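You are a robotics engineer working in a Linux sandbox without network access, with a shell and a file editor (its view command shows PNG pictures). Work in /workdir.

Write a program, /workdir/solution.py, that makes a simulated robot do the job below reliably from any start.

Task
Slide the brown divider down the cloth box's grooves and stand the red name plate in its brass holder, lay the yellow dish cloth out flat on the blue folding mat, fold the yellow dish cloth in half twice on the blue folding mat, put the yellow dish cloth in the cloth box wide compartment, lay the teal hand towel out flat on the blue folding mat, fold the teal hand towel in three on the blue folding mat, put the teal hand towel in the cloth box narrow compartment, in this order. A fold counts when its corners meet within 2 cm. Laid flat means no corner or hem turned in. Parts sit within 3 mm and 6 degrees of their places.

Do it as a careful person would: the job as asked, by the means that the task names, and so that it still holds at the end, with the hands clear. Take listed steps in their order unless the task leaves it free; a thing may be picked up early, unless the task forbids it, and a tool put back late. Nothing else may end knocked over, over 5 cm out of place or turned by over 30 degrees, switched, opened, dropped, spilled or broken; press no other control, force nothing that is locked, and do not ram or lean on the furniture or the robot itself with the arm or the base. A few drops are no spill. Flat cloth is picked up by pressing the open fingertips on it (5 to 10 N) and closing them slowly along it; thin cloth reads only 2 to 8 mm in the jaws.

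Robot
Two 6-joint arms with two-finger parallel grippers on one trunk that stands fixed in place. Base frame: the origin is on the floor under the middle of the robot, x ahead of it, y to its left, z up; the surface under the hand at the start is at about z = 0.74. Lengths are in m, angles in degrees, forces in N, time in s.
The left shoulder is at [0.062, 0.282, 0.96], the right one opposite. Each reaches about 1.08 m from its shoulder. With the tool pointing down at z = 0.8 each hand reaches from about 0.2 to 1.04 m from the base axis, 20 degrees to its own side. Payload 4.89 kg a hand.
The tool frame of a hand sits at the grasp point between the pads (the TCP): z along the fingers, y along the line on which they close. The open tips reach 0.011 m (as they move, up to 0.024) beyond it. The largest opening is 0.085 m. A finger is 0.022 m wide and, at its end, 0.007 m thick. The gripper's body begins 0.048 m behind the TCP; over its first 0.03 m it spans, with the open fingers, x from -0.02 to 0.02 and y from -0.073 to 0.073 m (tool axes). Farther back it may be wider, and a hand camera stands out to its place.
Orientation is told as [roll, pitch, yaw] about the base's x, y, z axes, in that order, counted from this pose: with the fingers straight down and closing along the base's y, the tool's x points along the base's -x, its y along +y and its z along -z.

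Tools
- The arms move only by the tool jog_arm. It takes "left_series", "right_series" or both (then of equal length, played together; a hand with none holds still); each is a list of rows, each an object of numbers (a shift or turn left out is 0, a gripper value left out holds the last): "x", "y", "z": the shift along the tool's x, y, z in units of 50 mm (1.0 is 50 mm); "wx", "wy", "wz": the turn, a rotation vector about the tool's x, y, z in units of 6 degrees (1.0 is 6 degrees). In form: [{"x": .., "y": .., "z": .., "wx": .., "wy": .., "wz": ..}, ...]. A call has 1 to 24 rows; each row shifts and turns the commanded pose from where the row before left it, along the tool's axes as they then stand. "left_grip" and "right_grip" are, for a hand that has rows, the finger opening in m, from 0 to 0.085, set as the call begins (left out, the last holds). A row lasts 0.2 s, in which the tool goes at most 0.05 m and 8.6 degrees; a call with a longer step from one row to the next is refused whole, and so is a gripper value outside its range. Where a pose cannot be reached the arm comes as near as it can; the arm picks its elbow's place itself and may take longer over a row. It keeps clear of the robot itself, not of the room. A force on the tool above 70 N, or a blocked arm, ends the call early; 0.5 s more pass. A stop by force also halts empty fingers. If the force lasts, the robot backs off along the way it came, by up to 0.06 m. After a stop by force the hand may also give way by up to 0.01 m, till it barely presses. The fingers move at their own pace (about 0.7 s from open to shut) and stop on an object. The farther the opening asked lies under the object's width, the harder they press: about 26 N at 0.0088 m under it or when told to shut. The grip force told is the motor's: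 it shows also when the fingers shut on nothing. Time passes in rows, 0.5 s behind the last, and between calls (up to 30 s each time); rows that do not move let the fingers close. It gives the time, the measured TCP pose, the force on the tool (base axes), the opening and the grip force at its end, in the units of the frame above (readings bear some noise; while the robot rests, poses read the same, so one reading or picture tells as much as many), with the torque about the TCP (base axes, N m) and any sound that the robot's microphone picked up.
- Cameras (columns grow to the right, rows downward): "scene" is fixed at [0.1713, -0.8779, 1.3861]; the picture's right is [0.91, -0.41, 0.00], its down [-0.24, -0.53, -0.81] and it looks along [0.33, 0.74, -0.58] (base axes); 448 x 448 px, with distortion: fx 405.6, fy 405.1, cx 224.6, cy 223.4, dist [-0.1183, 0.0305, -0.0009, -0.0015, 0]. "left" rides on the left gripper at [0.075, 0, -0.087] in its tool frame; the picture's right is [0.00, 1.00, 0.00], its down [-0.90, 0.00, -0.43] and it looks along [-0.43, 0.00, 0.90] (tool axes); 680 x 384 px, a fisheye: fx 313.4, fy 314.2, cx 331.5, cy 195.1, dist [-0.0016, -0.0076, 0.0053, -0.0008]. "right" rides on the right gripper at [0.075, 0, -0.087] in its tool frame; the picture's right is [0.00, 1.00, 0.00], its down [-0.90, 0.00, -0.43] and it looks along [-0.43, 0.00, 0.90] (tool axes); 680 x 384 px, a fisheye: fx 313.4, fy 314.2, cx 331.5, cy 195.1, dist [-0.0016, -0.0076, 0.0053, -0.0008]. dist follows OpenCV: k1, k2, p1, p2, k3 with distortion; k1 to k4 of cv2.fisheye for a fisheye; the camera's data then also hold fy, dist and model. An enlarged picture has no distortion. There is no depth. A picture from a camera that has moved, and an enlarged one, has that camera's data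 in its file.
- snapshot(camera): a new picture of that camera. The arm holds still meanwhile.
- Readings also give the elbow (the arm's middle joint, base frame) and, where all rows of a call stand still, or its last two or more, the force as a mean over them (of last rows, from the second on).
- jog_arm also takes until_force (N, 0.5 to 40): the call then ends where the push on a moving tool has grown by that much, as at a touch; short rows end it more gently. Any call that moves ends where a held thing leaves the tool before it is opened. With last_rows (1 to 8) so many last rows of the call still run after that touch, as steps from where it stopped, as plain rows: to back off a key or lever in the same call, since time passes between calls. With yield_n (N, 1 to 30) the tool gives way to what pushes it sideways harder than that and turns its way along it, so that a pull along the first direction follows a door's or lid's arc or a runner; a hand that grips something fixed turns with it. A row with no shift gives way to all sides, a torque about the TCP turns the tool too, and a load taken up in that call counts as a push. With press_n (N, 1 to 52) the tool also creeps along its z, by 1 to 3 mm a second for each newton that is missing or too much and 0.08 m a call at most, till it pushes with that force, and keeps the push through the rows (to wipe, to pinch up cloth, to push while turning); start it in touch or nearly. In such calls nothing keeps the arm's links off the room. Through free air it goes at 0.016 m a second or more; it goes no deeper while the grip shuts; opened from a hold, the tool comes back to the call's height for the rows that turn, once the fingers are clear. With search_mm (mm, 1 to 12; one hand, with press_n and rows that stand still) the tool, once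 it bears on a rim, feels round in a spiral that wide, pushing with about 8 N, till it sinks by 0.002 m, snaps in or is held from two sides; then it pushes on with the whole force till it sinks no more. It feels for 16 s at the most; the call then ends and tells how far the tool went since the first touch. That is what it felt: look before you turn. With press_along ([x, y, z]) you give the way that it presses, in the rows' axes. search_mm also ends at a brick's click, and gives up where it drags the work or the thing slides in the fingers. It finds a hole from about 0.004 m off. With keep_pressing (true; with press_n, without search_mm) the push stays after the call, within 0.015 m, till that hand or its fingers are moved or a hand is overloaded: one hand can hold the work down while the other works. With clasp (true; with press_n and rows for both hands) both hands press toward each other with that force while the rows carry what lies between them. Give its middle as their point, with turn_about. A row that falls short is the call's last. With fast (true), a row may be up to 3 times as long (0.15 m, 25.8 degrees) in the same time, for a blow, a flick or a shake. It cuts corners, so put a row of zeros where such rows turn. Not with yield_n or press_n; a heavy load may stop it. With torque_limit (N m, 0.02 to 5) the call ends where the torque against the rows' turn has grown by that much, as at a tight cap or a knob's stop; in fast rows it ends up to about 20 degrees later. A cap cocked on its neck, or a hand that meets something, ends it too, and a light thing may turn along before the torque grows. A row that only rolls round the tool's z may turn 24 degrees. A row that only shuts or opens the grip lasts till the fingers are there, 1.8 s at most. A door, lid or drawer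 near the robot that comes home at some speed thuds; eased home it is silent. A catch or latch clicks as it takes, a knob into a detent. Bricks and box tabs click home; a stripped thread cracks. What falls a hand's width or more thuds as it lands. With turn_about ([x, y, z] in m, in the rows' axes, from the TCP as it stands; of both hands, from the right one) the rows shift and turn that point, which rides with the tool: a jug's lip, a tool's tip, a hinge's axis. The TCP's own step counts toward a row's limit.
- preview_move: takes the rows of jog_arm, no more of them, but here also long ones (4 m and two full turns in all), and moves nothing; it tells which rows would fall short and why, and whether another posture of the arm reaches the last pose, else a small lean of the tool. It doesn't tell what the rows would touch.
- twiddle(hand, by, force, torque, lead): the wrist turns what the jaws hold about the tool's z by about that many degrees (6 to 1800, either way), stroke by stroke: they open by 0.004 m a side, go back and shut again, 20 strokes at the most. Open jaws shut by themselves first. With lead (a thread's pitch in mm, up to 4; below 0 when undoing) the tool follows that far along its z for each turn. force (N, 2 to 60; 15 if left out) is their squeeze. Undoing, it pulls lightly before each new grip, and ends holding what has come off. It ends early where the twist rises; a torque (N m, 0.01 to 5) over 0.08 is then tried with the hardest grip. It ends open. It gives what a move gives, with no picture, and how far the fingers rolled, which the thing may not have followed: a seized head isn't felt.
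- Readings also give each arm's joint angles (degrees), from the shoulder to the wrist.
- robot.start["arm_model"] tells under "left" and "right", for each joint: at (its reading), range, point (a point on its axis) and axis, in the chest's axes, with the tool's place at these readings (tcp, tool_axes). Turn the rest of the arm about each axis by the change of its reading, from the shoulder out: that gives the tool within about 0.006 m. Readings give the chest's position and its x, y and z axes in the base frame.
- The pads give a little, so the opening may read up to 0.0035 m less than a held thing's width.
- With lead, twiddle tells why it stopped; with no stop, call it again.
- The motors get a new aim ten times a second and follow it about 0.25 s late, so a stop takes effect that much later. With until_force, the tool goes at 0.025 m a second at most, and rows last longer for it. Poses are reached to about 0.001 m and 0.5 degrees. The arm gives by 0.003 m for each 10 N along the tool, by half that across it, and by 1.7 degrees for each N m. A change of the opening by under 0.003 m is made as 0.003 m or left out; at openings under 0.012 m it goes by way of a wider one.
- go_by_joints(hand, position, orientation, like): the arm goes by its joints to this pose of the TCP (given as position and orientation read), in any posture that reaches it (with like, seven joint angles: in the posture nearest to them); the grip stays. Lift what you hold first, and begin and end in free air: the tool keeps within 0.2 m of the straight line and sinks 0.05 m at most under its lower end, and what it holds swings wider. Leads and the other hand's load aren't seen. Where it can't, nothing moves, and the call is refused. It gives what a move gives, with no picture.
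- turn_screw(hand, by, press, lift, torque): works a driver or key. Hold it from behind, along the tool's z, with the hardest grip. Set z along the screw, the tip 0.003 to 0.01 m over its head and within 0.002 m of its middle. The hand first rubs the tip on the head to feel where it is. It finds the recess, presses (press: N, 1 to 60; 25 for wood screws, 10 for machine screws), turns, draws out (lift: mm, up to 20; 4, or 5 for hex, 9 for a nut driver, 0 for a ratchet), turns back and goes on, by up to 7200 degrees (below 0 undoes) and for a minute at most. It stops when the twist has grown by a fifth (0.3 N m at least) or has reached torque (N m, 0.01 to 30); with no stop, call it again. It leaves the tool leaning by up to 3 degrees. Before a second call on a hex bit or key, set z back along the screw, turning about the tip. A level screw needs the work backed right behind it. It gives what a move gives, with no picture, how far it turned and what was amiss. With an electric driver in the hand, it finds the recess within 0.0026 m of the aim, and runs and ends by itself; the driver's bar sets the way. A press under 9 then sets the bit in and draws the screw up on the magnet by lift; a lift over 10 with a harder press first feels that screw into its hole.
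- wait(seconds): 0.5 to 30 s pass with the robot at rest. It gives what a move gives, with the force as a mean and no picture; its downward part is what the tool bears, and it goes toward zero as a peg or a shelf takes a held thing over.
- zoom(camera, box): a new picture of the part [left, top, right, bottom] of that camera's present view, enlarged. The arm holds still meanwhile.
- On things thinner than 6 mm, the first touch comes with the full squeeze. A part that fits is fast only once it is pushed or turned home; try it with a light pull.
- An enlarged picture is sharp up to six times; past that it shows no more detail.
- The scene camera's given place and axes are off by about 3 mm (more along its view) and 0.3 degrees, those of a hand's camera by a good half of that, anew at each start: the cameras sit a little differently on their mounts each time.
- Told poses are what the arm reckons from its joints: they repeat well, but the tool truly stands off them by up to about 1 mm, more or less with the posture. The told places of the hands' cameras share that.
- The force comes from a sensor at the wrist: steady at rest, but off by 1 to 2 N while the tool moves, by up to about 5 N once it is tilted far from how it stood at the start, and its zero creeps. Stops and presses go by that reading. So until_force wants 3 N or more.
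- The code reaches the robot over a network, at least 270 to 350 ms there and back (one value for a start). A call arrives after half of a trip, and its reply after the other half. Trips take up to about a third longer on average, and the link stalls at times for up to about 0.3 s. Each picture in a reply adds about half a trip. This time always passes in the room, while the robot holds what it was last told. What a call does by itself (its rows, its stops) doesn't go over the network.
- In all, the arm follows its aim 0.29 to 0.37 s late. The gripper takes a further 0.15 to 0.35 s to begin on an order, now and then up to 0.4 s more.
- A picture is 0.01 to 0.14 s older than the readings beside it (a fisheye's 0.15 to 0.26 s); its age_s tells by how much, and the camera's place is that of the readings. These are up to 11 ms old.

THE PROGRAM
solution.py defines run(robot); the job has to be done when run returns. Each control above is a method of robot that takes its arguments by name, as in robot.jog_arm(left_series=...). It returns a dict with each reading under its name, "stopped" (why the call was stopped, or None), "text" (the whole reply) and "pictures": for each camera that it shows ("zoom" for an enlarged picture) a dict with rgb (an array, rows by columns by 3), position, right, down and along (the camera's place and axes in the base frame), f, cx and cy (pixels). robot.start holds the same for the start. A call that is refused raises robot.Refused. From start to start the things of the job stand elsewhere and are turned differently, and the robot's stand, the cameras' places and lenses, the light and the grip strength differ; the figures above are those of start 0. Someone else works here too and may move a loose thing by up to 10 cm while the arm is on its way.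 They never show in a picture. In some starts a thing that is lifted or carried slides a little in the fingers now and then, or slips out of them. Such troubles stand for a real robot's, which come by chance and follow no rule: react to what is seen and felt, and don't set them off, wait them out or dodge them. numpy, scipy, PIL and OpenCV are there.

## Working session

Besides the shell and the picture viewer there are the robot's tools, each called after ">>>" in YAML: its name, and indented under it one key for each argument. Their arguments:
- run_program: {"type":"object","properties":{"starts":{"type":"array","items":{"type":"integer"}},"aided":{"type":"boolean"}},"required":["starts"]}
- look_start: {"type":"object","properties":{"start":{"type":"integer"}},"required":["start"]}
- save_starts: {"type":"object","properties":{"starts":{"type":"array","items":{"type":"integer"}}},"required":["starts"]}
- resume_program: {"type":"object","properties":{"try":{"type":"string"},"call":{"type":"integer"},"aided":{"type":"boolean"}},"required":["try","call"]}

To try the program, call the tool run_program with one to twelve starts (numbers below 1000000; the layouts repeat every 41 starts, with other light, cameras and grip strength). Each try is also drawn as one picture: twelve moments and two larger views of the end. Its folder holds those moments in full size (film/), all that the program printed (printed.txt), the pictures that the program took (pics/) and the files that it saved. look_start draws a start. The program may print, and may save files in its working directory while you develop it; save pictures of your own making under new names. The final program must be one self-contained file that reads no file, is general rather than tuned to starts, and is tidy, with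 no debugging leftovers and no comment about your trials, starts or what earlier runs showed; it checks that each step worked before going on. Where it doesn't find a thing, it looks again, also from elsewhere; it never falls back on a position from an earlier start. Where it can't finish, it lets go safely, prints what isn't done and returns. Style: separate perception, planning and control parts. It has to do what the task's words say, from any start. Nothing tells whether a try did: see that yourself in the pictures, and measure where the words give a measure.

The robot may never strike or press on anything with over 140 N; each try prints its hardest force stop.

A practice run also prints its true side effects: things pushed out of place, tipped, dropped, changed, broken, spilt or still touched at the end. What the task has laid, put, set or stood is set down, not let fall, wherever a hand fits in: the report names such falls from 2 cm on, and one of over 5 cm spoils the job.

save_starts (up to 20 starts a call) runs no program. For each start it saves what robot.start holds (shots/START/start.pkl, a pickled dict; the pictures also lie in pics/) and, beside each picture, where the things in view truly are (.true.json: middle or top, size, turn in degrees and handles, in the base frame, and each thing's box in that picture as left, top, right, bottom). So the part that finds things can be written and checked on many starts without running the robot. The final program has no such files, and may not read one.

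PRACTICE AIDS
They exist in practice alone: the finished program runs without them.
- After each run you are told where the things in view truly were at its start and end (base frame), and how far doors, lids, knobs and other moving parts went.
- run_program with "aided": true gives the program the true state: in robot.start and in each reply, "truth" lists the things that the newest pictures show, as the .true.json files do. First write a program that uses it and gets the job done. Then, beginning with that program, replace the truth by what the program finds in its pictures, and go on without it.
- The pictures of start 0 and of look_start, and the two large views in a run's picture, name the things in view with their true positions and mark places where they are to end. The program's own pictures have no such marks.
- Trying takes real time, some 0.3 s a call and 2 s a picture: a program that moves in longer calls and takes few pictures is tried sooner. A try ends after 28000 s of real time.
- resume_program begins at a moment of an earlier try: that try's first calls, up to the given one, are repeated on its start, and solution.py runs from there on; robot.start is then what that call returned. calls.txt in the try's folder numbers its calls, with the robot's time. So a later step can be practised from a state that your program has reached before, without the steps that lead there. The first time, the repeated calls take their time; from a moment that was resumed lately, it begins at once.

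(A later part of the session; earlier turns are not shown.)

```bash
cd /workdir && ls && ls src dev && wc -l src/*
```

```text
__pycache__
dev
pics
runs
shots
solution.py
src
start0
dev:
_keys.py
b.sh
base.py
big.py
build.sh
cam.py
common.py
corners.py
e1.py
e2.py
e3.py
e4.py
ed.py
hook.py
jl.py
keys.py
lab.py
lib.py
log.py
looks.py
looks2.py
miss.py
mont.py
pinches.py
pleats.py
r0.py
r1.py
r2.py
r3.py
r4.py
rec.py
rect.py
see.sh
show.sh
shuts.py
src_v1
t10.py
t11.py
t12.py
t13.py
t14.py
t15.py
t16.py
t17.py
t18.py
t19.py
t2.py
t20.py
t3.py
t4.py
t5.py
t6.py
t7.py
t8.py
t9.py
t_flat.py
tab.py

src:
00_head.py
10_camera.py
11_edges.py
12_mat.py
13_parts.py
16_cloth.py
20_plan_arm.py
22_plan_parts.py
26_plan_cloth.py
30_control.py
31_part_hands.py
32_cloth_hands.py
40_bench.py
41_job_parts.py
42_job_cloth.py
  180 src/00_head.py
  130 src/10_camera.py
   57 src/11_edges.py
   53 src/12_mat.py
  174 src/13_parts.py
  213 src/16_cloth.py
  216 src/20_plan_arm.py
  116 src/22_plan_parts.py
  286 src/26_plan_cloth.py
  139 src/30_control.py
   78 src/31_part_hands.py
  100 src/32_cloth_hands.py
   74 src/40_bench.py
   88 src/41_job_parts.py
  113 src/42_job_cloth.py
 2017 total
```

```bash
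cd /workdir && cat src/00_head.py src/10_camera.py src/11_edges.py src/12_mat.py
```

```text
"""Fit the cloth box with its divider and name plate, then flatten, fold and stow two cloths.

Parts: geometry, perception (pictures -> things), planning (things -> poses),
control (poses -> robot calls) and the job, which looks, acts and checks.
Lengths are in metres, angles in degrees, all in the base frame.
"""
from dataclasses import dataclass, field, replace
from itertools import combinations, product

import cv2
import numpy as np
from scipy import ndimage
from scipy.optimize import least_squares, minimize
from scipy.spatial.transform import Rotation

HANDS = ("left", "right")
SIDE = {"left": 1.0, "right": -1.0}
OTHER = {"left": "right", "right": "left"}

TABLE_Z = 0.740
MAT_Z = TABLE_Z + 0.002
BOX_FLOOR_Z = TABLE_Z + 0.006
TIP_REACH = 0.024                     # shut fingertips beyond the TCP
FINGER_HALF_WIDTH = 0.011
FINGERTIP = 0.007                     # thickness of a finger's end
WIDE_OPEN = 0.085
CAMERA_MOUNT = np.array([0.075, 0.0, -0.087])
CAMERA_TILT = 25.5
CAMERA_CLEAR_ROWS = 232               # picture rows that the fingers never cover


class StepFailed(Exception):
    """A step of the job could not be finished."""


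# =============================================================================
# Geometry
# =============================================================================

TOOL_DOWN = np.diag([-1.0, 1.0, -1.0])


def unit(v):
    v = np.asarray(v, float)
    return v / max(np.linalg.norm(v), 1e-9)


def distance(a, b):
    return float(np.linalg.norm(np.subtract(a, b)))


def direction(degrees):
    return np.array([np.cos(np.radians(degrees)), np.sin(np.radians(degrees))])


def bearing(v):
    return float(np.degrees(np.arctan2(v[1], v[0])))


def left_of(v):
    return np.array([-v[1], v[0]])


def wrap(angle, around=0.0, period=360.0):
    return (angle - around + period / 2) % period + around - period / 2


def at_height(xy, z):
    xy = np.asarray(xy, float)[..., :2]
    return np.concatenate([xy, np.full(xy.shape[:-1] + (1,), z)], axis=-1)


def ramp(value, zero, one):
    """0 at `zero`, 1 at `one`, linear in between."""
    return float(np.clip((value - zero) / (one - zero), 0.0, 1.0))


def crossing(first, second):
    """Where two lines, each a point and a direction, meet."""
    normals = np.array([left_of(first[1]), left_of(second[1])])
    return np.linalg.lstsq(normals, [normals[0] @ first[0], normals[1] @ second[0]], rcond=None)[0]


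def rotation(vector):
    return cv2.Rodrigues(np.radians(np.asarray(vector, float)))[0]


def leaning(lean):
    """The rotation that tips the vertical toward the level vector `lean` (degrees)."""
    return rotation([-lean[1], lean[0], 0.0])


@dataclass
class Pose:
    """A hand's pose: where its shut fingertips are, where its camera faces, how its wrist leans."""
    tip: np.ndarray
    yaw: float
    lean: np.ndarray = field(default_factory=lambda: np.zeros(2))
    opening: float = 0.0

    @classmethod
    def from_tool(cls, tcp, axes):
        up = -axes[:, 2]
        lean = unit(up[:2]) * np.degrees(np.arccos(np.clip(up[2], -1, 1)))
        upright = leaning(lean).T @ axes @ TOOL_DOWN
        return cls(tcp + TIP_REACH * axes[:, 2], bearing(upright[:, 0]), lean)

    @property
    def axes(self):
        return leaning(self.lean) @ rotation([0.0, 0.0, self.yaw]) @ TOOL_DOWN

    @property
    def tcp(self):
        return self.tip - TIP_REACH * self.axes[:, 2]

    def shifted(self, xy=(0.0, 0.0), z=0.0):
        return replace(self, tip=self.tip + [xy[0], xy[1], z])

    def at(self, z):
        return replace(self, tip=at_height(self.tip, z))

    def toward(self, other, share):
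        return Pose(self.tip + share * (other.tip - self.tip),
                    self.yaw + share * (other.yaw - self.yaw),
                    self.lean + share * (other.lean - self.lean), other.opening)


@dataclass
class Rect:
    """A level rectangle; size[0] runs along `yaw`."""
    centre: np.ndarray
    size: np.ndarray
    yaw: float

    @classmethod
    def around(cls, points):
        """The smallest rectangle round the points, its first axis nearest to the base's x."""
        centre, size, angle = cv2.minAreaRect(np.float32(points))
        yaw = wrap(angle, period=90.0)
        swapped = round((angle - yaw) / 90.0) % 2
        return cls(np.array(centre), np.array(size[::-1] if swapped else size), yaw)

    @property
    def axes(self):
        return np.array([direction(self.yaw), direction(self.yaw + 90.0)])

    def world(self, local):
        return self.centre + np.asarray(local, float) @ self.axes

    def local(self, world):
        return (np.asarray(world, float)[..., :2] - self.centre) @ self.axes.T

    def corners(self, margin=0.0):
        """Counter-clockwise, from the near right one."""
        return self.world(np.array([[-1, -1], [1, -1], [1, 1], [-1, 1]]) * (self.size / 2 + margin))

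    def overhang(self, points):
        """How far each point lies outside (negative: inside)."""
        return np.max(np.abs(self.local(points)) - self.size / 2, axis=-1)

@dataclass
class Frame:
    """Where a rigid thing is: its middle, and its axes as columns."""
    centre: np.ndarray
    axes: np.ndarray

    def world(self, local):
        return self.centre + np.asarray(local, float) @ self.axes.T

    def local(self, world):
        return (np.asarray(world, float) - self.centre) @ self.axes

    def moved(self, shift=(0.0, 0.0, 0.0), turn=(0.0, 0.0, 0.0)):
        """Shifted along its own axes and turned about them."""
        return Frame(self.world(shift), self.axes @ rotation(turn))

    def raised(self, z):
        return Frame(self.centre + [0.0, 0.0, z], self.axes)



# =============================================================================
# Perception: cameras and colours
# =============================================================================

MAT_CHROMA = np.array([-0.18, 0.35])  # log(R/G), log(B/G) under neutral light


def camera_place(data, mount):
    """A camera's position and axes, set right by how it sits on its mount (mm and tenths of a degree)."""
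    axes = np.array([data["right"], data["down"], data["along"]], float)
    return data["position"] + mount[:3] @ axes / 1000.0, rotation(np.divide(mount[3:], 10.0)) @ axes


class Picture:
    """A hand camera's picture, with the camera's colour cast and mounting error taken off."""

    def __init__(self, data, cast=(0.0, 0.0), mount=(0.0,) * 6):
        self.data = data
        self.position, self.axes = camera_place(data, mount)
        self.focal = np.array([data["f"], data.get("fy", data["f"])])
        self.middle = np.array([data["cx"], data["cy"]])
        self.fisheye = data.get("model") == "fisheye"
        gain = np.exp([-cast[0], 0.0, -cast[1]])
        self.rgb = ((np.asarray(data["rgb"]) + 2.0) * gain).astype(np.float32)

    def project(self, points):
        seen = (np.asarray(points, float) - self.position) @ self.axes.T
        if self.fisheye:
            radius = np.hypot(seen[..., 0], seen[..., 1]) + 1e-12
            angle = np.arctan2(radius, seen[..., 2])
            scale = angle * np.polyval([*self.data["dist"][::-1], 1.0], angle ** 2) / radius
        else:
            scale = 1.0 / np.maximum(seen[..., 2], 1e-6)
        return self.middle + self.focal * seen[..., :2] * scale[..., None]

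    def rays(self, pixels):
        """The lines of sight through pixels of an enlarged picture."""
        return at_height((pixels - self.middle) / self.focal, 1.0) @ self.axes

    def sample(self, points):
        """The colours at a 2-D array of points; zero where the picture does not show them."""
        pixels = self.project(points).astype(np.float32)
        return cv2.remap(self.rgb, pixels[..., 0], pixels[..., 1], cv2.INTER_LINEAR)


class Raster:
    """A metric grid on a level plane: rows along x, columns along y."""

    def __init__(self, points, step, margin=0.0):
        points = np.asarray(points, float)[:, :2]
        self.origin, self.step = points.min(axis=0) - margin, step
        self.shape = tuple(np.ceil((np.ptp(points, axis=0) + 2 * margin) / step).astype(int))
        self.xy = self.origin + step * np.stack(np.indices(self.shape), axis=-1)

    def view(self, picture, z):
        return picture.sample(at_height(self.xy, z))

    def read(self, image, xy):
        cells = (np.asarray(xy, float) - self.origin) / self.step
        return ndimage.map_coordinates(np.float32(image), np.moveaxis(cells, -1, 0), order=1, mode="nearest")

    def disc(self, diameter):
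        width = 2 * int(round(diameter / self.step / 2)) + 1
        return cv2.getStructuringElement(cv2.MORPH_ELLIPSE, (width, width))

    def blob(self, mask, thinnest, least_area):
        """The largest patch of the mask that is nowhere too thin, holes filled; or None."""
        mask = cv2.morphologyEx(np.uint8(mask), cv2.MORPH_OPEN, self.disc(thinnest))
        count, labels, stats, _ = cv2.connectedComponentsWithStats(mask)
        areas = stats[1:, cv2.CC_STAT_AREA] * self.step ** 2
        if count < 2 or areas.max() < least_area:
            return None
        return ndimage.binary_fill_holes(labels == 1 + areas.argmax())

    def outline(self, mask, spacing=0.001):
        """The mask's border, counter-clockwise in even steps."""
        borders, _ = cv2.findContours(np.uint8(mask), cv2.RETR_EXTERNAL, cv2.CHAIN_APPROX_NONE)
        ring = self.origin + self.step * max(borders, key=len)[:, 0, ::-1]
        if cv2.contourArea(np.float32(ring), oriented=True) < 0:
            ring = ring[::-1]
        ring = ndimage.gaussian_filter1d(ring, 1.0, axis=0, mode="wrap")
        ring = np.vstack([ring, ring[:1]])
        run = np.r_[0.0, np.cumsum(np.linalg.norm(np.diff(ring, axis=0), axis=1))]
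        marks = np.arange(0.0, run[-1], spacing)
        return np.column_stack([np.interp(marks, run, ring[:, k]) for k in (0, 1)])


def chroma(rgb, blur=1.0):
    """log(R/G) and log(B/G): colour without brightness."""
    logs = np.log((cv2.GaussianBlur(rgb, (0, 0), blur) if blur else rgb) + 0.5)
    return logs[..., 0] - logs[..., 1], logs[..., 2] - logs[..., 1]


def is_blue(red, blue):
    return (blue > 0.18) & (red < -0.03) & (red > -0.45)


def is_wood(red, blue):
    return (blue < -0.13) & (red > 0.04)


def redness(red, blue):
    """Zero for the table, the mat and the pale wood, in light or shade."""
    return red + 0.48 * blue


def is_brown(red, blue):
    return (redness(red, blue) > 0.075) & (redness(red, blue) < 0.3) & (blue < -0.04)


def is_red(red, blue):
    return redness(red, blue) > 0.38


def is_yellow(red, blue):
    return (blue < -0.42) & (red < 0.1 - 0.25 * blue)


def is_yellowish(red, blue):
    return (blue < -0.22) & (red < 0.15 - 0.25 * blue)


def is_teal(red, blue):
    return (red < -0.35) & (blue < 0.1)


def is_tealish(red, blue):
    return (red < -0.2 - 0.5 * np.maximum(blue, 0.0)) & (blue < 0.14)

def trace_edge(picture, points, outward, reach, is_inside):
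    """Where an edge expected at the points truly runs: the points shifted along `outward`, the unseen left out."""
    offsets = np.linspace(-reach, reach, 41)
    colours = picture.sample(points[:, None] + offsets[:, None] * outward)
    inside = is_inside(*chroma(colours, 0))
    found = []
    for point, profile, flags in zip(points, colours, inside):
        steps = np.flatnonzero(flags[:-1] & ~flags[1:])
        steps = steps[(steps >= 7) & (steps <= 32)]
        if not len(steps) or profile.min() == 0.0:
            continue
        step = steps[np.argmin(np.abs(steps - 19.5))]
        window = profile[step - 7:step + 9]
        inner, outer = window[:3].mean(axis=0), window[-3:].mean(axis=0)
        if flags[step - 6:step].all() and not flags[step + 2:step + 9].any() and distance(inner, outer) > 12.0:
            share = np.clip((window[3:-3] - outer) @ (inner - outer) / distance(inner, outer) ** 2, 0.0, 1.0)
            found.append(point + np.interp(step - 4.5 + share.sum(), np.arange(41), offsets) * outward)
    return np.reshape(found, (-1, 3))


def trace_rect(picture, rect, z, reach, is_inside):
    """Points on each of the four sides of a level rectangle that lies near `rect`."""
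    corners = rect.corners()
    return [trace_edge(picture, at_height(np.linspace(start, end, 60)[3:-3], z),
                       at_height(-left_of(unit(end - start)), 0.0), reach, is_inside)
            for start, end in zip(corners, np.roll(corners, -1, axis=0))]


def side_errors(rect, sides):
    """How far traced points lie outside their sides of the rectangle."""
    return np.concatenate([sign * rect.local(points)[:, axis] - rect.size[axis] / 2
                           for points, (axis, sign) in zip(sides, ((1, -1), (0, 1), (1, 1), (0, -1)))])


def robust_fit(errors, count):
    """The parameters, of the order of millimetres and tenths of a degree, that make the errors small."""
    return least_squares(lambda p: 1000.0 * errors(p), np.zeros(count), loss="soft_l1", f_scale=0.2).x


def nudged(rect, x, y, turn, growth=0.0):
    return Rect(rect.centre + np.array([x, y]) / 1000.0, rect.size * (1.0 + growth / 300.0), rect.yaw + turn / 10.0)


def fit_top(picture, rect, z, reaches, is_inside):
    """The top of a block, moved from `rect` onto the block's outline in the picture; or None."""
    for reach in reaches:
        facing = side_errors(rect, [picture.position[None]] * 4) > 0.0
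        sides = [points[:0] if hidden else points
                 for points, hidden in zip(trace_rect(picture, rect, z, reach, is_inside), facing)]
        if sorted(map(len, sides))[1] < 10:
            return None
        fitted = nudged(rect, *robust_fit(lambda p: np.r_[side_errors(nudged(rect, *p), sides), p[3] / 2000.0], 4))
        rect = replace(fitted, size=rect.size)
    close = np.median(np.abs(side_errors(fitted, sides))) < 0.0008 and distance(fitted.size, rect.size) < 0.008
    return rect if close else None



# =============================================================================
# Perception: the mat
# =============================================================================

TABLE_AREA = np.array([[0.2, -0.85], [1.15, 0.75]])
MAT_SIZE = np.array([0.35, 0.37])


def spot_mat(picture):
    """The mat as a Rect; or None unless the picture shows all of it."""
    raster = Raster(TABLE_AREA, 0.002)
    blob = raster.blob(is_blue(*chroma(raster.view(picture, MAT_Z))), 0.008, 0.8 * MAT_SIZE.prod())
    if blob is None:
        return None
    mat = Rect.around(raster.xy[blob])
    return replace(mat, size=MAT_SIZE) if distance(mat.size, MAT_SIZE) < 0.02 else None


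def table_top(mat):
    """The part of the table round the mat on which things can lie."""
    return Rect(mat.world([0.11, -0.05]), np.array([0.59, 1.2]), mat.yaw)


def mounting_error(pictures, mat):
    """How a camera sits on its mount and where the mat is, such that its edges agree in all the pictures."""
    sights = []
    for picture in pictures:
        rays = [points - picture.position for points in trace_rect(picture, mat, MAT_Z, 0.012, is_blue)]
        sights.append([ray[np.linalg.norm(ray[:, :2], axis=1) < -1.3 * ray[:, 2]] @ picture.axes.T for ray in rays])

    def errors(p):
        found = [p[:6] / 3000.0]
        for picture, sight in zip(pictures, sights):
            eye, axes = camera_place(picture.data, p[:6])
            rays = [side @ axes for side in sight]
            found.append(side_errors(nudged(mat, *p[6:]), [eye + ray * (MAT_Z - eye[2]) / ray[:, 2:] for ray in rays]))
        return np.concatenate(found)

    best = robust_fit(errors, 9)
    return best[:6], nudged(mat, *best[6:])


def colour_cast(picture, mat):
    """What the camera adds to the chroma, told from the mat's blue."""
    raster = Raster(mat.corners(-0.03), 0.004)
    red, blue = chroma(raster.view(picture, MAT_Z))
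    seen = is_blue(red, blue)
    if seen.sum() < 200:
        return np.zeros(2)
    return np.array([np.median(red[seen]), np.median(blue[seen])]) - MAT_CHROMA
```

```bash
cd /workdir && cat src/13_parts.py
```

```text
# =============================================================================
# Perception: the box and its parts
# =============================================================================

BOX_SIZE, BOX_WALL, BOX_RIM_Z = np.array([0.312, 0.296]), 0.006, TABLE_Z + 0.036
PART_THICKNESS = 0.006
HALF_TURNS = ((0, 0, 0), (0, 0, 180), (180, 0, 0), (0, 180, 0))


@dataclass(frozen=True)
class Part:
    """A board that is to stand on edge in the box. Its axes run through it, along it and up it."""
    name: str
    length: float
    height: float
    colour: object
    seat_offset: float        # ahead of the middle of the box
    lettering: float = 0.0    # above the middle of both faces

    @property
    def size(self):
        return np.array([PART_THICKNESS, self.length, self.height])

    def corners(self, frame):
        return frame.world(np.array(list(product((-0.5, 0.5), repeat=3))) * self.size)

    def alike(self, frame):
        """The frames in which the part looks just as in this one."""
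        return [frame.moved(turn=turn) for turn in HALF_TURNS[:2 if self.lettering else 4]]

    def seat(self, box):
        return Frame(at_height(box.world([self.seat_offset, 0.0]), BOX_FLOOR_Z + self.height / 2),
                     rotation([0.0, 0.0, box.yaw]))

    def offset(self, frame, other):
        """How far the part's corners are apart between two frames, seen from above."""
        return min(np.linalg.norm((self.corners(alike) - self.corners(other))[:, :2], axis=1).max()
                   for alike in self.alike(frame))


DIVIDER = Part("brown divider", 0.282, 0.045, is_brown, -0.0335)
NAME_PLATE = Part("red name plate", 0.06, 0.07, is_red, 0.1635, lettering=0.018)


def compartment(box, wide):
    """The floor of the box on one side of the divider."""
    sign = 1.0 if wide else -1.0
    ends = DIVIDER.seat_offset + sign * PART_THICKNESS / 2, sign * (BOX_SIZE[0] / 2 - BOX_WALL)
    return Rect(box.world([np.mean(ends), 0.0]), np.array([np.ptp(ends), BOX_SIZE[1] - 2 * BOX_WALL]), box.yaw)


def spot_box(picture, mat):
    """The box's rim, roughly; or None."""
    table = table_top(mat)
    raster = Raster(table.corners(), 0.003)
    colours = chroma(raster.view(picture, BOX_RIM_Z))
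    coloured = is_wood(*colours) | is_yellow(*colours) | is_tealish(*colours)
    coloured &= mat.overhang(raster.xy) > -0.1
    coloured = ndimage.binary_fill_holes(cv2.morphologyEx(np.uint8(coloured), cv2.MORPH_CLOSE, raster.disc(0.006)))
    wood = raster.blob(is_wood(*colours) & (colours[1] > -0.42), 0.006, 0.004)
    if wood is None:
        return None
    middle = Rect.around(raster.xy[wood]).centre
    blob = raster.blob(coloured & (np.linalg.norm(raster.xy - middle, axis=-1) < 0.3), 0.09, 0.6 * BOX_SIZE.prod())
    return None if blob is None else replace(Rect.around(raster.xy[blob]), size=BOX_SIZE)


def measure_box(picture, rough):
    return fit_top(picture, rough, BOX_RIM_Z, (0.024, 0.012, 0.006), is_wood)


def box_stayed(picture, box):
    """Whether what shows of the box's rim is where it was measured."""
    errors = side_errors(box, trace_rect(picture, box, BOX_RIM_Z, 0.012, is_wood))
    return np.sum(np.abs(errors) < 0.003) > max(15, 0.6 * len(errors))


def spot_part(part, picture, mat):
    """The rough outline of a part anywhere on the table; or None."""
    raster = Raster(table_top(mat).corners(), 0.002)
    mask = np.uint8(part.colour(*chroma(raster.view(picture, TABLE_Z + 0.025), 0.5)))
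    blob = raster.blob(cv2.morphologyEx(mask, cv2.MORPH_CLOSE, raster.disc(0.004)), 0.004, 0.005 * part.length)
    return None if blob is None else raster.outline(blob, 0.005)


class Silhouette:
    """The outline of a part in an enlarged picture, and the middle of its lettering."""

    def __init__(self, part, picture):
        self.part, self.picture = part, picture
        colours = chroma(picture.rgb)
        excess = redness(*colours) - np.median(redness(*colours))
        strength = cv2.GaussianBlur(picture.rgb[..., 0], (0, 0), 1.0) * (1.0 - np.exp(-excess))
        sharp = cv2.morphologyEx(np.uint8(strength > 0.45 * ndimage.maximum_filter(strength, 7)), cv2.MORPH_CLOSE, np.ones((5, 5)))
        mask = cv2.morphologyEx(sharp & (excess > 0.055), cv2.MORPH_OPEN, np.ones((3, 3)))
        count, labels = cv2.connectedComponents(mask)
        share = np.bincount(labels[part.colour(*colours) & (mask > 0)], minlength=count) ** 2 / np.bincount(labels.ravel())
        self.outline = cv2.findContours(np.uint8(labels == share.argmax()), cv2.RETR_EXTERNAL, cv2.CHAIN_APPROX_NONE)[0][0][:, 0]
        self.area = cv2.contourArea(self.outline) * share.any()
        inside = cv2.erode(cv2.fillConvexPoly(np.zeros_like(mask), cv2.convexHull(self.outline), 1), np.ones((15, 15), np.uint8))
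        letters = np.argwhere((inside > mask) & (picture.rgb[..., 1] > np.percentile(picture.rgb[..., 1], 30)))[:, ::-1]
        self.lettering = letters.mean(axis=0) if part.lettering and len(letters) > 0.04 * self.area else None

    def scale(self, frame):
        """Metres to a pixel at the part."""
        return (frame.centre - self.picture.position) @ self.picture.axes[2] / self.picture.focal[0]

    def tangent_planes(self):
        """The outward normals of planes through the camera that touch the outline all round."""
        ways = direction(np.arange(0.0, 360.0, 10.0)).T
        touch = self.outline[np.argmax(self.outline @ ways.T, axis=0)]
        normals = np.cross(self.picture.rays(touch + left_of(ways.T).T), self.picture.rays(touch))
        return normals / np.linalg.norm(normals, axis=1, keepdims=True)

    def errors(self, frame):
        """How far the outline runs outside that which the part has in this frame."""
        corners = self.picture.project(self.part.corners(frame))
        corners = corners[cv2.convexHull(np.float32(corners), returnPoints=False)[:, 0]]
        outward = np.array([-left_of(unit(side)) for side in np.roll(corners, -1, axis=0) - corners])
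        return self.scale(frame) * np.max(self.outline[::5] @ outward.T - np.sum(corners * outward, axis=1), axis=1)

    def lettering_error(self, frame):
        if self.lettering is None:
            return 0.0
        face = np.copysign(PART_THICKNESS / 2, frame.local(self.picture.position)[0])
        return self.scale(frame) * distance(self.picture.project(frame.world([face, 0.0, self.part.lettering])), self.lettering)


def fit_frame(frame, errors, loss, scale):
    """The frame near the given one that makes the errors small, allowing for an outline that is seen too wide."""
    def weighed(p):
        return np.r_[1000.0 * errors(frame.moved(p[:3] / 1000.0, p[3:6])) - p[6], 2.0 * p[6]]

    best = least_squares(weighed, np.zeros(7), loss=loss, f_scale=1000.0 * scale, max_nfev=40, ftol=1e-4).x
    return frame.moved(best[:3] / 1000.0, best[3:6])


def measure_part(part, pictures):
    """The Frame of a part, however it stands or lies, from its outline in several pictures; or None."""
    views = [view for view in (Silhouette(part, picture) for picture in pictures) if view.area > 1500]
    if len(views) < 2:
        return None
    fullest = max(views, key=lambda view: view.area)
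    normals = np.vstack([view.tangent_planes() for view in views])
    levels = np.sum(normals * np.repeat([view.picture.position for view in views], len(normals) // len(views), axis=0), axis=1)
    centre = np.linalg.lstsq(np.column_stack([normals, np.ones(len(normals))]), levels, rcond=None)[0][:3]

    def slack(frame):
        return levels - normals @ frame.centre - np.abs(normals @ frame.axes) @ part.size / 2

    def errors(frame):
        return np.concatenate([view.errors(frame) for view in views])

    def misfit(frame):
        return np.mean(np.log1p((errors(frame) / 0.0005) ** 2)) + 20.0 * fullest.lettering_error(frame)

    guesses = []
    for axes in Rotation.create_group("I").as_matrix()[::2]:
        guess = fit_frame(Frame(centre, axes), slack, "soft_l1", 0.002)
        if all(distance(slack(guess), slack(other)) > 0.005 for other in guesses):
            guesses.append(guess)
    guesses.sort(key=lambda guess: np.abs(slack(guess)).sum())
    fits = [fit_frame(guess.moved(shift), errors, "cauchy", 0.0005)
            for guess in guesses[:4] for shift in ([0.0, 0.0, 0.0], -0.008 * guess.axes[2])]
    best = min((fit.moved(turn=turn) for fit in fits for turn in HALF_TURNS), key=misfit)
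    return best if np.mean(np.abs(errors(best)) < 0.0015) > 0.5 else None


def set_upright(frame):
    """The frame without a tilt that is too small to be told from none."""
    up = frame.axes[2] * np.sign(frame.axes[2, 2])
    return frame.moved(turn=np.degrees([-up[1], up[0], 0.0])) if abs(up[0]) < 0.06 and abs(up[1]) < 0.02 else frame
```

```bash
cd /workdir && cat src/20_plan_arm.py src/22_plan_parts.py
```

```text
# =============================================================================
# Planning: reach, clearance and viewpoints
# =============================================================================

ARM_BASE = {"left": np.array([0.06, 0.42, 0.96]), "right": np.array([0.06, -0.42, 0.96])}
UPPER_ARM, FOREARM = 0.425, 0.392
WRIST_ACROSS, WRIST_AHEAD, WRIST_TO_TCP = 0.127, 0.100, 0.242
WRIST_RANGE, MOST_FIRST_LEAN = 168.0, 19.0
HAND_CLEARANCE, ROOM_CLEARANCE = 0.022, 0.003


def arm_plane(hand, pose):
    """The bearing of the arm's plane, and the distance and height of the forearm's end in it."""
    fingers = pose.axes[:, 2]
    wrist = pose.tip - (TIP_REACH + WRIST_TO_TCP) * fingers - ARM_BASE[hand]
    span = max(np.hypot(wrist[0], wrist[1]), 1.01 * WRIST_ACROSS)
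    azimuth = bearing(wrist) + SIDE[hand] * np.degrees(np.arcsin(WRIST_ACROSS / span))
    ahead = unit([-fingers[2], fingers[:2] @ direction(azimuth)])
    return azimuth, np.array([np.sqrt(span ** 2 - WRIST_ACROSS ** 2), wrist[2]]) - WRIST_AHEAD * ahead


def spare_reach(hand, pose):
    """How much farther the arm could stretch at this pose."""
    return UPPER_ARM + FOREARM - np.linalg.norm(arm_plane(hand, pose)[1])


def sideways(pose, way):
    """The part of a level vector along which the hand can lean with both fingertips staying level."""
    return direction(pose.yaw) * np.clip(2.0 * direction(pose.yaw) @ way, -1.0, 1.0)


def within_reach(hand, pose, spare=0.015, level=False):
    """The pose, leaning toward the shoulder as far as the arm needs."""
    home = unit((ARM_BASE[hand] - pose.tip)[:2])
    home = sideways(pose, home) if level else home
    for _ in range(50):
        if spare_reach(hand, pose) >= spare:
            break
        pose = replace(pose, lean=pose.lean + home)
    return pose


@dataclass
class Obstacle:
    footprint: Rect
    top: float


def hand_spheres(hand, pose):
    """Centres and radii of spheres that cover the fingers, gripper, camera, wrist and forearm."""
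    half = pose.opening / 2
    parts = [(0, 0, z, 0.041) for z in (-0.095, -0.135, -0.175, -0.22, -0.262)] + [(0.081, 0, -0.1, 0.03)]
    for side in (1, -1):
        parts += [(0, side * (half + 0.002), 0.015, 0.009), (0, side * (half + 0.004), -0.004, 0.012),
                  (0, side * (half + 0.02), -0.027, 0.016), (0, side * (0.046 + 0.2 * half), -0.061, 0.019)]
    parts = np.array(parts)
    azimuth, end = arm_plane(hand, pose)
    length = np.linalg.norm(end)
    along = (length ** 2 + UPPER_ARM ** 2 - FOREARM ** 2) / (2 * length)
    elbow = along * unit(end) + np.sqrt(max(UPPER_ARM ** 2 - along ** 2, 0.0)) * left_of(unit(end))
    elbow, end = (ARM_BASE[hand] + at_height(point[0] * direction(azimuth), point[1]) for point in (elbow, end))
    bend = end + at_height(WRIST_ACROSS * direction(azimuth - 90.0 * SIDE[hand]), 0.0)
    wrist = pose.tcp - WRIST_TO_TCP * pose.axes[:, 2]
    links = np.vstack([(wrist + bend) / 2, np.linspace(1.15 * bend - 0.15 * end, end, 3), np.linspace(end, elbow, 6)[1:]])
    return (np.vstack([pose.tcp + parts[:, :3] @ pose.axes.T, links]),
            np.r_[parts[:, 3], np.full(len(links) - 1, 0.043), 0.06])


def hand_gap(poses):
    """The free space between the two hands."""
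    if len(poses) < 2:
        return np.inf
    (first, first_radii), (second, second_radii) = (hand_spheres(h, p) for h, p in poses.items())
    return np.min(np.linalg.norm(first[:, None] - second, axis=2) - first_radii[:, None] - second_radii)


def room_gap(hand, pose, obstacles):
    """The free space between a hand and the nearest obstacle."""
    centres, radii = hand_spheres(hand, pose)
    gap = np.inf
    for obstacle in obstacles:
        outside = np.column_stack([np.abs(obstacle.footprint.local(centres)) - obstacle.footprint.size / 2,
                                   centres[:, 2] - obstacle.top])
        gap = min(gap, np.min(np.linalg.norm(outside.clip(0), axis=1) - radii))
    return gap


def ways_to_follow(hand, track, obstacles):
    """The track as the hand can follow it: with the camera on either side, where that is possible."""
    track = [within_reach(hand, pose, spare=0.008, level=k < 2) for k, pose in enumerate(track)]
    azimuths = [arm_plane(hand, pose)[0] for pose in track]
    if any(spare_reach(hand, pose) < 0.0 for pose in track):
        return []
    ways = [[replace(pose, yaw=pose.yaw + turn) for pose in track] for turn in np.arange(-540.0, 541.0, 180.0)]
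    return [way for way in ways
            if all(abs(pose.yaw - azimuth) < WRIST_RANGE for pose, azimuth in zip(way, azimuths))
            and all(room_gap(hand, pose, obstacles) >= ROOM_CLEARANCE for pose in way)]


def assign_hands(tracks, parking, obstacles):
    """Give each of one or two tracks of poses a hand, the wrists leaning apart as far as they must.

    Returns the waypoints, each {hand: Pose} in the tracks' order; or None if the hands have no room.
    """
    apart = [unit((first.tip - last.tip)[:2]) for first, last in zip(tracks[0], tracks[-1])]
    options = []
    for hands in (HANDS, HANDS[::-1]):
        if any(SIDE[hands[0]] * way[1] < -0.35 for way in apart):
            continue
        for lean in (0.0, 6.0, 12.0, 18.0) if len(tracks) == 2 else (0.0,):
            ways = [ways_to_follow(hand, [replace(p, lean=p.lean + lean * sideways(p, sign * a))
                                          for p, a in zip(track, apart)], obstacles)
                    for hand, track, sign in zip(hands, tracks, (1, -1))]
            for choice in product(*ways):
                path = [dict(zip(hands, poses)) for poses in zip(*choice)]
                gap = min(hand_gap({**parking, **poses}) for poses in path)
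                tilts = [[distance(p.lean, q.lean) for p, q in zip(way, track)] for way, track in zip(choice, tracks)]
                turn = sum(abs(way[0].yaw) for way in choice)
                if gap >= HAND_CLEARANCE and max(tilt[0] for tilt in tilts) <= MOST_FIRST_LEAN:
                    options.append((sum(3 * tilt[0] + max(tilt) for tilt in tilts) - 100 * min(gap, 0.06) - gap + turn / 200, path))
            if options and options[-1][0] < 4 * lean:
                break
    return min(options, key=lambda option: option[0])[1] if options else None


def route(starts, goals, clear, obstacles):
    """Waypoints from starts to goals, the fingertips above `clear` and the hands apart on the way."""
    def raised(poses, aside=(0.0, 0.0)):
        poses = {hand: pose.at(max(pose.tip[2], clear)) for hand, pose in poses.items()}
        for hand, way in zip(HANDS, aside):
            if way:
                poses[hand] = replace(poses[hand].shifted((0.0, SIDE[hand] * way)), lean=np.zeros(2))
        return {hand: within_reach(hand, pose, spare=0.004) for hand, pose in poses.items()}

    def margin(poses):
        return min(hand_gap(poses) - HAND_CLEARANCE, *(room_gap(h, p, obstacles) - 0.01 for h, p in poses.items()))

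    enough = min(0.005, margin(raised(starts)) - 0.003, margin(raised(goals)) - 0.003)
    options = []
    for aside in ((0.0, 0.0), (0.04, 0.04), (0.0, 0.12), (0.09, 0.09), (0.0, 0.24), (0.15, 0.15), (-0.06, 0.1)):
        stages = [raised(starts), raised(starts, aside), raised(goals, aside), raised(goals)]
        least = min(margin({hand: first[hand].toward(second[hand], share) for hand in HANDS})
                    for first, second, count in zip(stages, stages[1:], (3, 12, 3))
                    for share in np.linspace(0, 1, count))
        options.append((least, stages + [goals]))
        if least >= enough:
            break
    return max(options, key=lambda option: option[0])[1]


def viewpoint(eye, target, yaw=0.0):
    """The pose that puts the camera at `eye`, the target's row amid those clear of the fingers."""
    ahead = direction(yaw)
    sight = np.degrees(np.arctan2((target - eye)[:2] @ ahead, eye[2] - target[2]))
    pose = Pose(np.zeros(3), yaw, ahead * (CAMERA_TILT - 14.5 - sight))
    return replace(pose, tip=eye + pose.axes @ ([0.0, 0.0, TIP_REACH] - CAMERA_MOUNT))


def reachable_eye(hand, eye, target, obstacles):
    """The camera's place, drawn back toward the shoulder as far as the arm and the room ask."""
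    back = at_height(unit((ARM_BASE[hand] - eye)[:2]), 0.0)
    for _ in range(60):
        pose = viewpoint(eye, target)
        if spare_reach(hand, pose) >= 0.015 and room_gap(hand, replace(pose, opening=WIDE_OPEN), obstacles) > 0.0:
            break
        eye = eye + 0.01 * back
    return eye


def overhead_viewpoint(hand, target, height, obstacles, back=0.02):
    return viewpoint(reachable_eye(hand, target + [-back, 0.0, height], target, obstacles), target)


def stereo_viewpoints(hand, region, z, obstacles, spread=0.2):
    """Three camera places over a region, not in one line, as near to overhead as the arm reaches."""
    target = at_height((region.min(axis=0) + region.max(axis=0)) / 2, z)
    height = float(np.clip(1.32 * np.ptp(region[:, 0]), 0.27, 0.54))
    eye = reachable_eye(hand, target + [0.0, 0.0, height], target, obstacles)
    offsets = spread * height * np.array([[0, 0, 0], [-0.3, SIDE[hand], 0], [-1, 0.1 * SIDE[hand], 0]])
    return [viewpoint(reachable_eye(hand, eye + offset, target, obstacles), target) for offset in offsets]


def nearer_hand(xy):
    return "left" if xy[1] > 0.0 else "right"


def lookouts(likely, obstacles, height, back):
    """Hands and poses from which to search the table, beginning with the likely place."""
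    for xy in (likely, (0.62, 0.1), (0.62, -0.2), (0.62, -0.45), (0.85, -0.3), (0.85, 0.02), (0.6, 0.3), (0.48, 0.02)):
        yield nearer_hand(xy), overhead_viewpoint(nearer_hand(xy), at_height(xy, TABLE_Z), height, obstacles, back)


def calibration_poses(mat):
    """Both hands over the mat's sides, their cameras facing three ways in turn."""
    return [{hand: Pose(at_height(mat.world([-0.06, 0.17 * SIDE[hand]]), TABLE_Z + 0.21), yaw) for hand in HANDS}
            for yaw in (-90.0, 0.0, 90.0)]


def room_obstacles(mat):
    """The wall behind the table and the cupboard to its left."""
    return [Obstacle(Rect(mat.world(centre), np.array(size), 0.0), 2.0)
            for centre, size in (((0.6, 0.0), (0.4, 3.0)), ((0.3, 0.835), (0.8, 0.6)))]


def box_obstacles(box, parts):
    """The walls of the box and the parts that sit in it."""
    walls = [Rect(box.world(way * (box.size - BOX_WALL) / 2), np.where(way, BOX_WALL, box.size), box.yaw)
             for way in np.array([[1, 0], [-1, 0], [0, 1], [0, -1]])]
    return ([Obstacle(wall, BOX_RIM_Z) for wall in walls]
            + [Obstacle(Rect(part.seat(box).centre[:2], part.size[:2], box.yaw), BOX_FLOOR_Z + part.height) for part in parts])


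def parking_pose(hand, mat):
    return Pose(at_height(mat.world([-0.2, 0.3 * SIDE[hand]]), TABLE_Z + 0.26), 0.0)

# =============================================================================
# Planning: the divider and the name plate
# =============================================================================

FITTING_HAND = "right"
GRIP_DEPTH, APPROACH, MOST_LEAN = 0.021, 0.052, 52.0


@dataclass
class Grasp:
    """A hand's hold on a part: its shut fingertips and its axes in the part's frame, and the width it takes."""
    hand: str
    tip: np.ndarray
    axes: np.ndarray
    width: float

    @property
    def opening(self):
        return self.width + 0.014

    def pose(self, frame, back=0.0):
        axes = frame.axes @ self.axes
        pose = Pose.from_tool(frame.world(self.tip) - (TIP_REACH + back) * axes[:, 2], axes)
        return replace(pose, yaw=wrap(pose.yaw, around=arm_plane(self.hand, pose)[0]), opening=self.opening)

    def lean(self, frame):
        return np.degrees(np.arccos(np.clip(-frame.axes[2] @ self.axes[:, 2], -1.0, 1.0)))

    def kept_above(self, frame, floor):
        """Drawn back so far that no corner of a fingertip is under the floor."""
        rises = frame.axes[2] @ self.axes
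        shortening = 0.013 * (self.width / WIDE_OPEN) ** 2.3
        lowest = frame.world(self.tip)[2] - shortening * rises[2] - FINGER_HALF_WIDTH * abs(rises[0])
        lowest -= (self.width / 2 + FINGERTIP) * abs(rises[1])
        return replace(self, tip=self.tip + max(floor - lowest, 0.0) / rises[2] * self.axes[:, 2])


@dataclass
class Leg:
    """One hand takes a part from one frame to another."""
    grasp: Grasp
    start: Frame
    goal: Frame


def possible_grasps(part, hands):
    """Grasps across each size of the part that fits the jaws, from all round; each with its handicap."""
    places = (0.0, -0.04, 0.04, -0.08, 0.08) if part.length > 0.2 else (0.0,)
    for axis, angle in product(np.flatnonzero(part.size < WIDE_OPEN - 0.014), range(0, 360, 5)):
        closing = np.eye(3)[axis]
        fingers = rotation(angle * closing) @ np.eye(3)[axis - 1]
        beyond = GRIP_DEPTH - np.min((part.size / 2 - [0.0, 0.0, 0.6 * part.lettering]) / np.abs(fingers).clip(1e-6))
        for hand, along, sign in product(hands, places, (1, -1)):
            tip = [0.0, along, 0.6 * part.lettering] + beyond * fingers
            axes = np.column_stack([sign * np.cross(closing, fingers), sign * closing, fingers])
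            yield Grasp(hand, tip, axes, part.size[axis]), 200 * abs(along) + 30 * (hand != FITTING_HAND) + 30 * part.size[axis]


def can_hold(part, grasp, frame, obstacles):
    """Whether the hand reaches the part in this frame, with room for itself and for lifting it."""
    poses = [grasp.pose(frame), grasp.pose(frame, back=APPROACH), grasp.pose(frame.raised(0.045))]
    centres, radii = hand_spheres(grasp.hand, poses[0])
    from_part = np.linalg.norm((np.abs(frame.local(centres)) - part.size / 2).clip(0), axis=1) - radii
    return (from_part[radii > 0.018].min() > ROOM_CLEARANCE
            and all(spare_reach(grasp.hand, pose) > 0.008 and room_gap(grasp.hand, pose, obstacles) > 0.0
                    and abs(pose.yaw - arm_plane(grasp.hand, pose)[0]) < WRIST_RANGE for pose in poses))


def plan_leg(part, start, goal, hands, obstacles, taker=None):
    """The Leg with the most upright grasp that works at both ends and leaves room for a taker; or None."""
    options = [(np.hypot(grasp.lean(start), grasp.lean(end)) + handicap - np.trace(start.axes.T @ end.axes), grasp, end)
               for grasp, handicap in possible_grasps(part, hands) if grasp.lean(start) < MOST_LEAN
               for end in part.alike(goal) if grasp.lean(end) < MOST_LEAN]
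    floor = max(part.corners(start)[:, 2].min() - 0.002, TABLE_Z)
    beside = {taker.grasp.hand: taker.grasp.pose(taker.start)} if taker else {}
    for _, grasp, end in sorted(options, key=lambda option: option[0]):
        grasp = grasp.kept_above(start, floor)
        if (can_hold(part, grasp, start, obstacles) and can_hold(part, grasp, end, obstacles)
                and hand_gap({grasp.hand: grasp.pose(end), **beside}) > 2 * HAND_CLEARANCE):
            return Leg(grasp, start, end)
    return None


def lying_on(mat):
    """A part flat on the mat, its top toward the robot."""
    return Frame(at_height(mat.world([0.0, -0.02]), MAT_Z + PART_THICKNESS / 2), rotation([0.0, -90.0, 0.0]))


def plan_fitting(part, place, seat, mat, obstacles):
    """Legs to the seat: one, or two if a long part has to change hands to be turned up; none if neither works."""
    direct = plan_leg(part, place, seat, HANDS, obstacles)
    if direct or part.length < 0.2:
        return [direct] if direct else []
    between_hands = Frame(at_height(mat.world([-0.03, 0.0]), TABLE_Z + 0.13), rotation([45, 0, 0]) @ rotation([0, 0, 90]))
    second = plan_leg(part, between_hands, seat, [FITTING_HAND], obstacles)
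    first = second and plan_leg(part, place, between_hands, [OTHER[FITTING_HAND]], obstacles, second)
    return [first, second] if first else []


def carrying_frames(part, start, goal, obstacles):
    """The part raised over both ends of its way: just clear of what stands between, higher if it is to be turned."""
    way = np.linspace(start.centre, goal.centre, 20)
    level = max([BOX_RIM_Z] + [obstacle.top for obstacle in obstacles if obstacle.top < TABLE_Z + 0.1
                               and obstacle.footprint.overhang(way).min() < part.length / 2 + 0.02]) + 0.012
    if np.trace(start.axes.T @ goal.axes) < 2.7:
        level += 0.06
    return [frame.raised(max(level - part.corners(frame)[:, 2].min(), 0.0)) for frame in (start, goal)]


def pressing_poses(part, seat):
    """Shut fingertips on the part's top edge: near both ends of a long part, on the middle of a short one."""
    places = (-0.3, 0.3) if part.length > 0.2 else (0.0,)
    return [within_reach(FITTING_HAND, Pose(seat.world([0.0, share, 0.5] * part.size), bearing(seat.axes[:, 0])), spare=0.008)
            for share in places]
```

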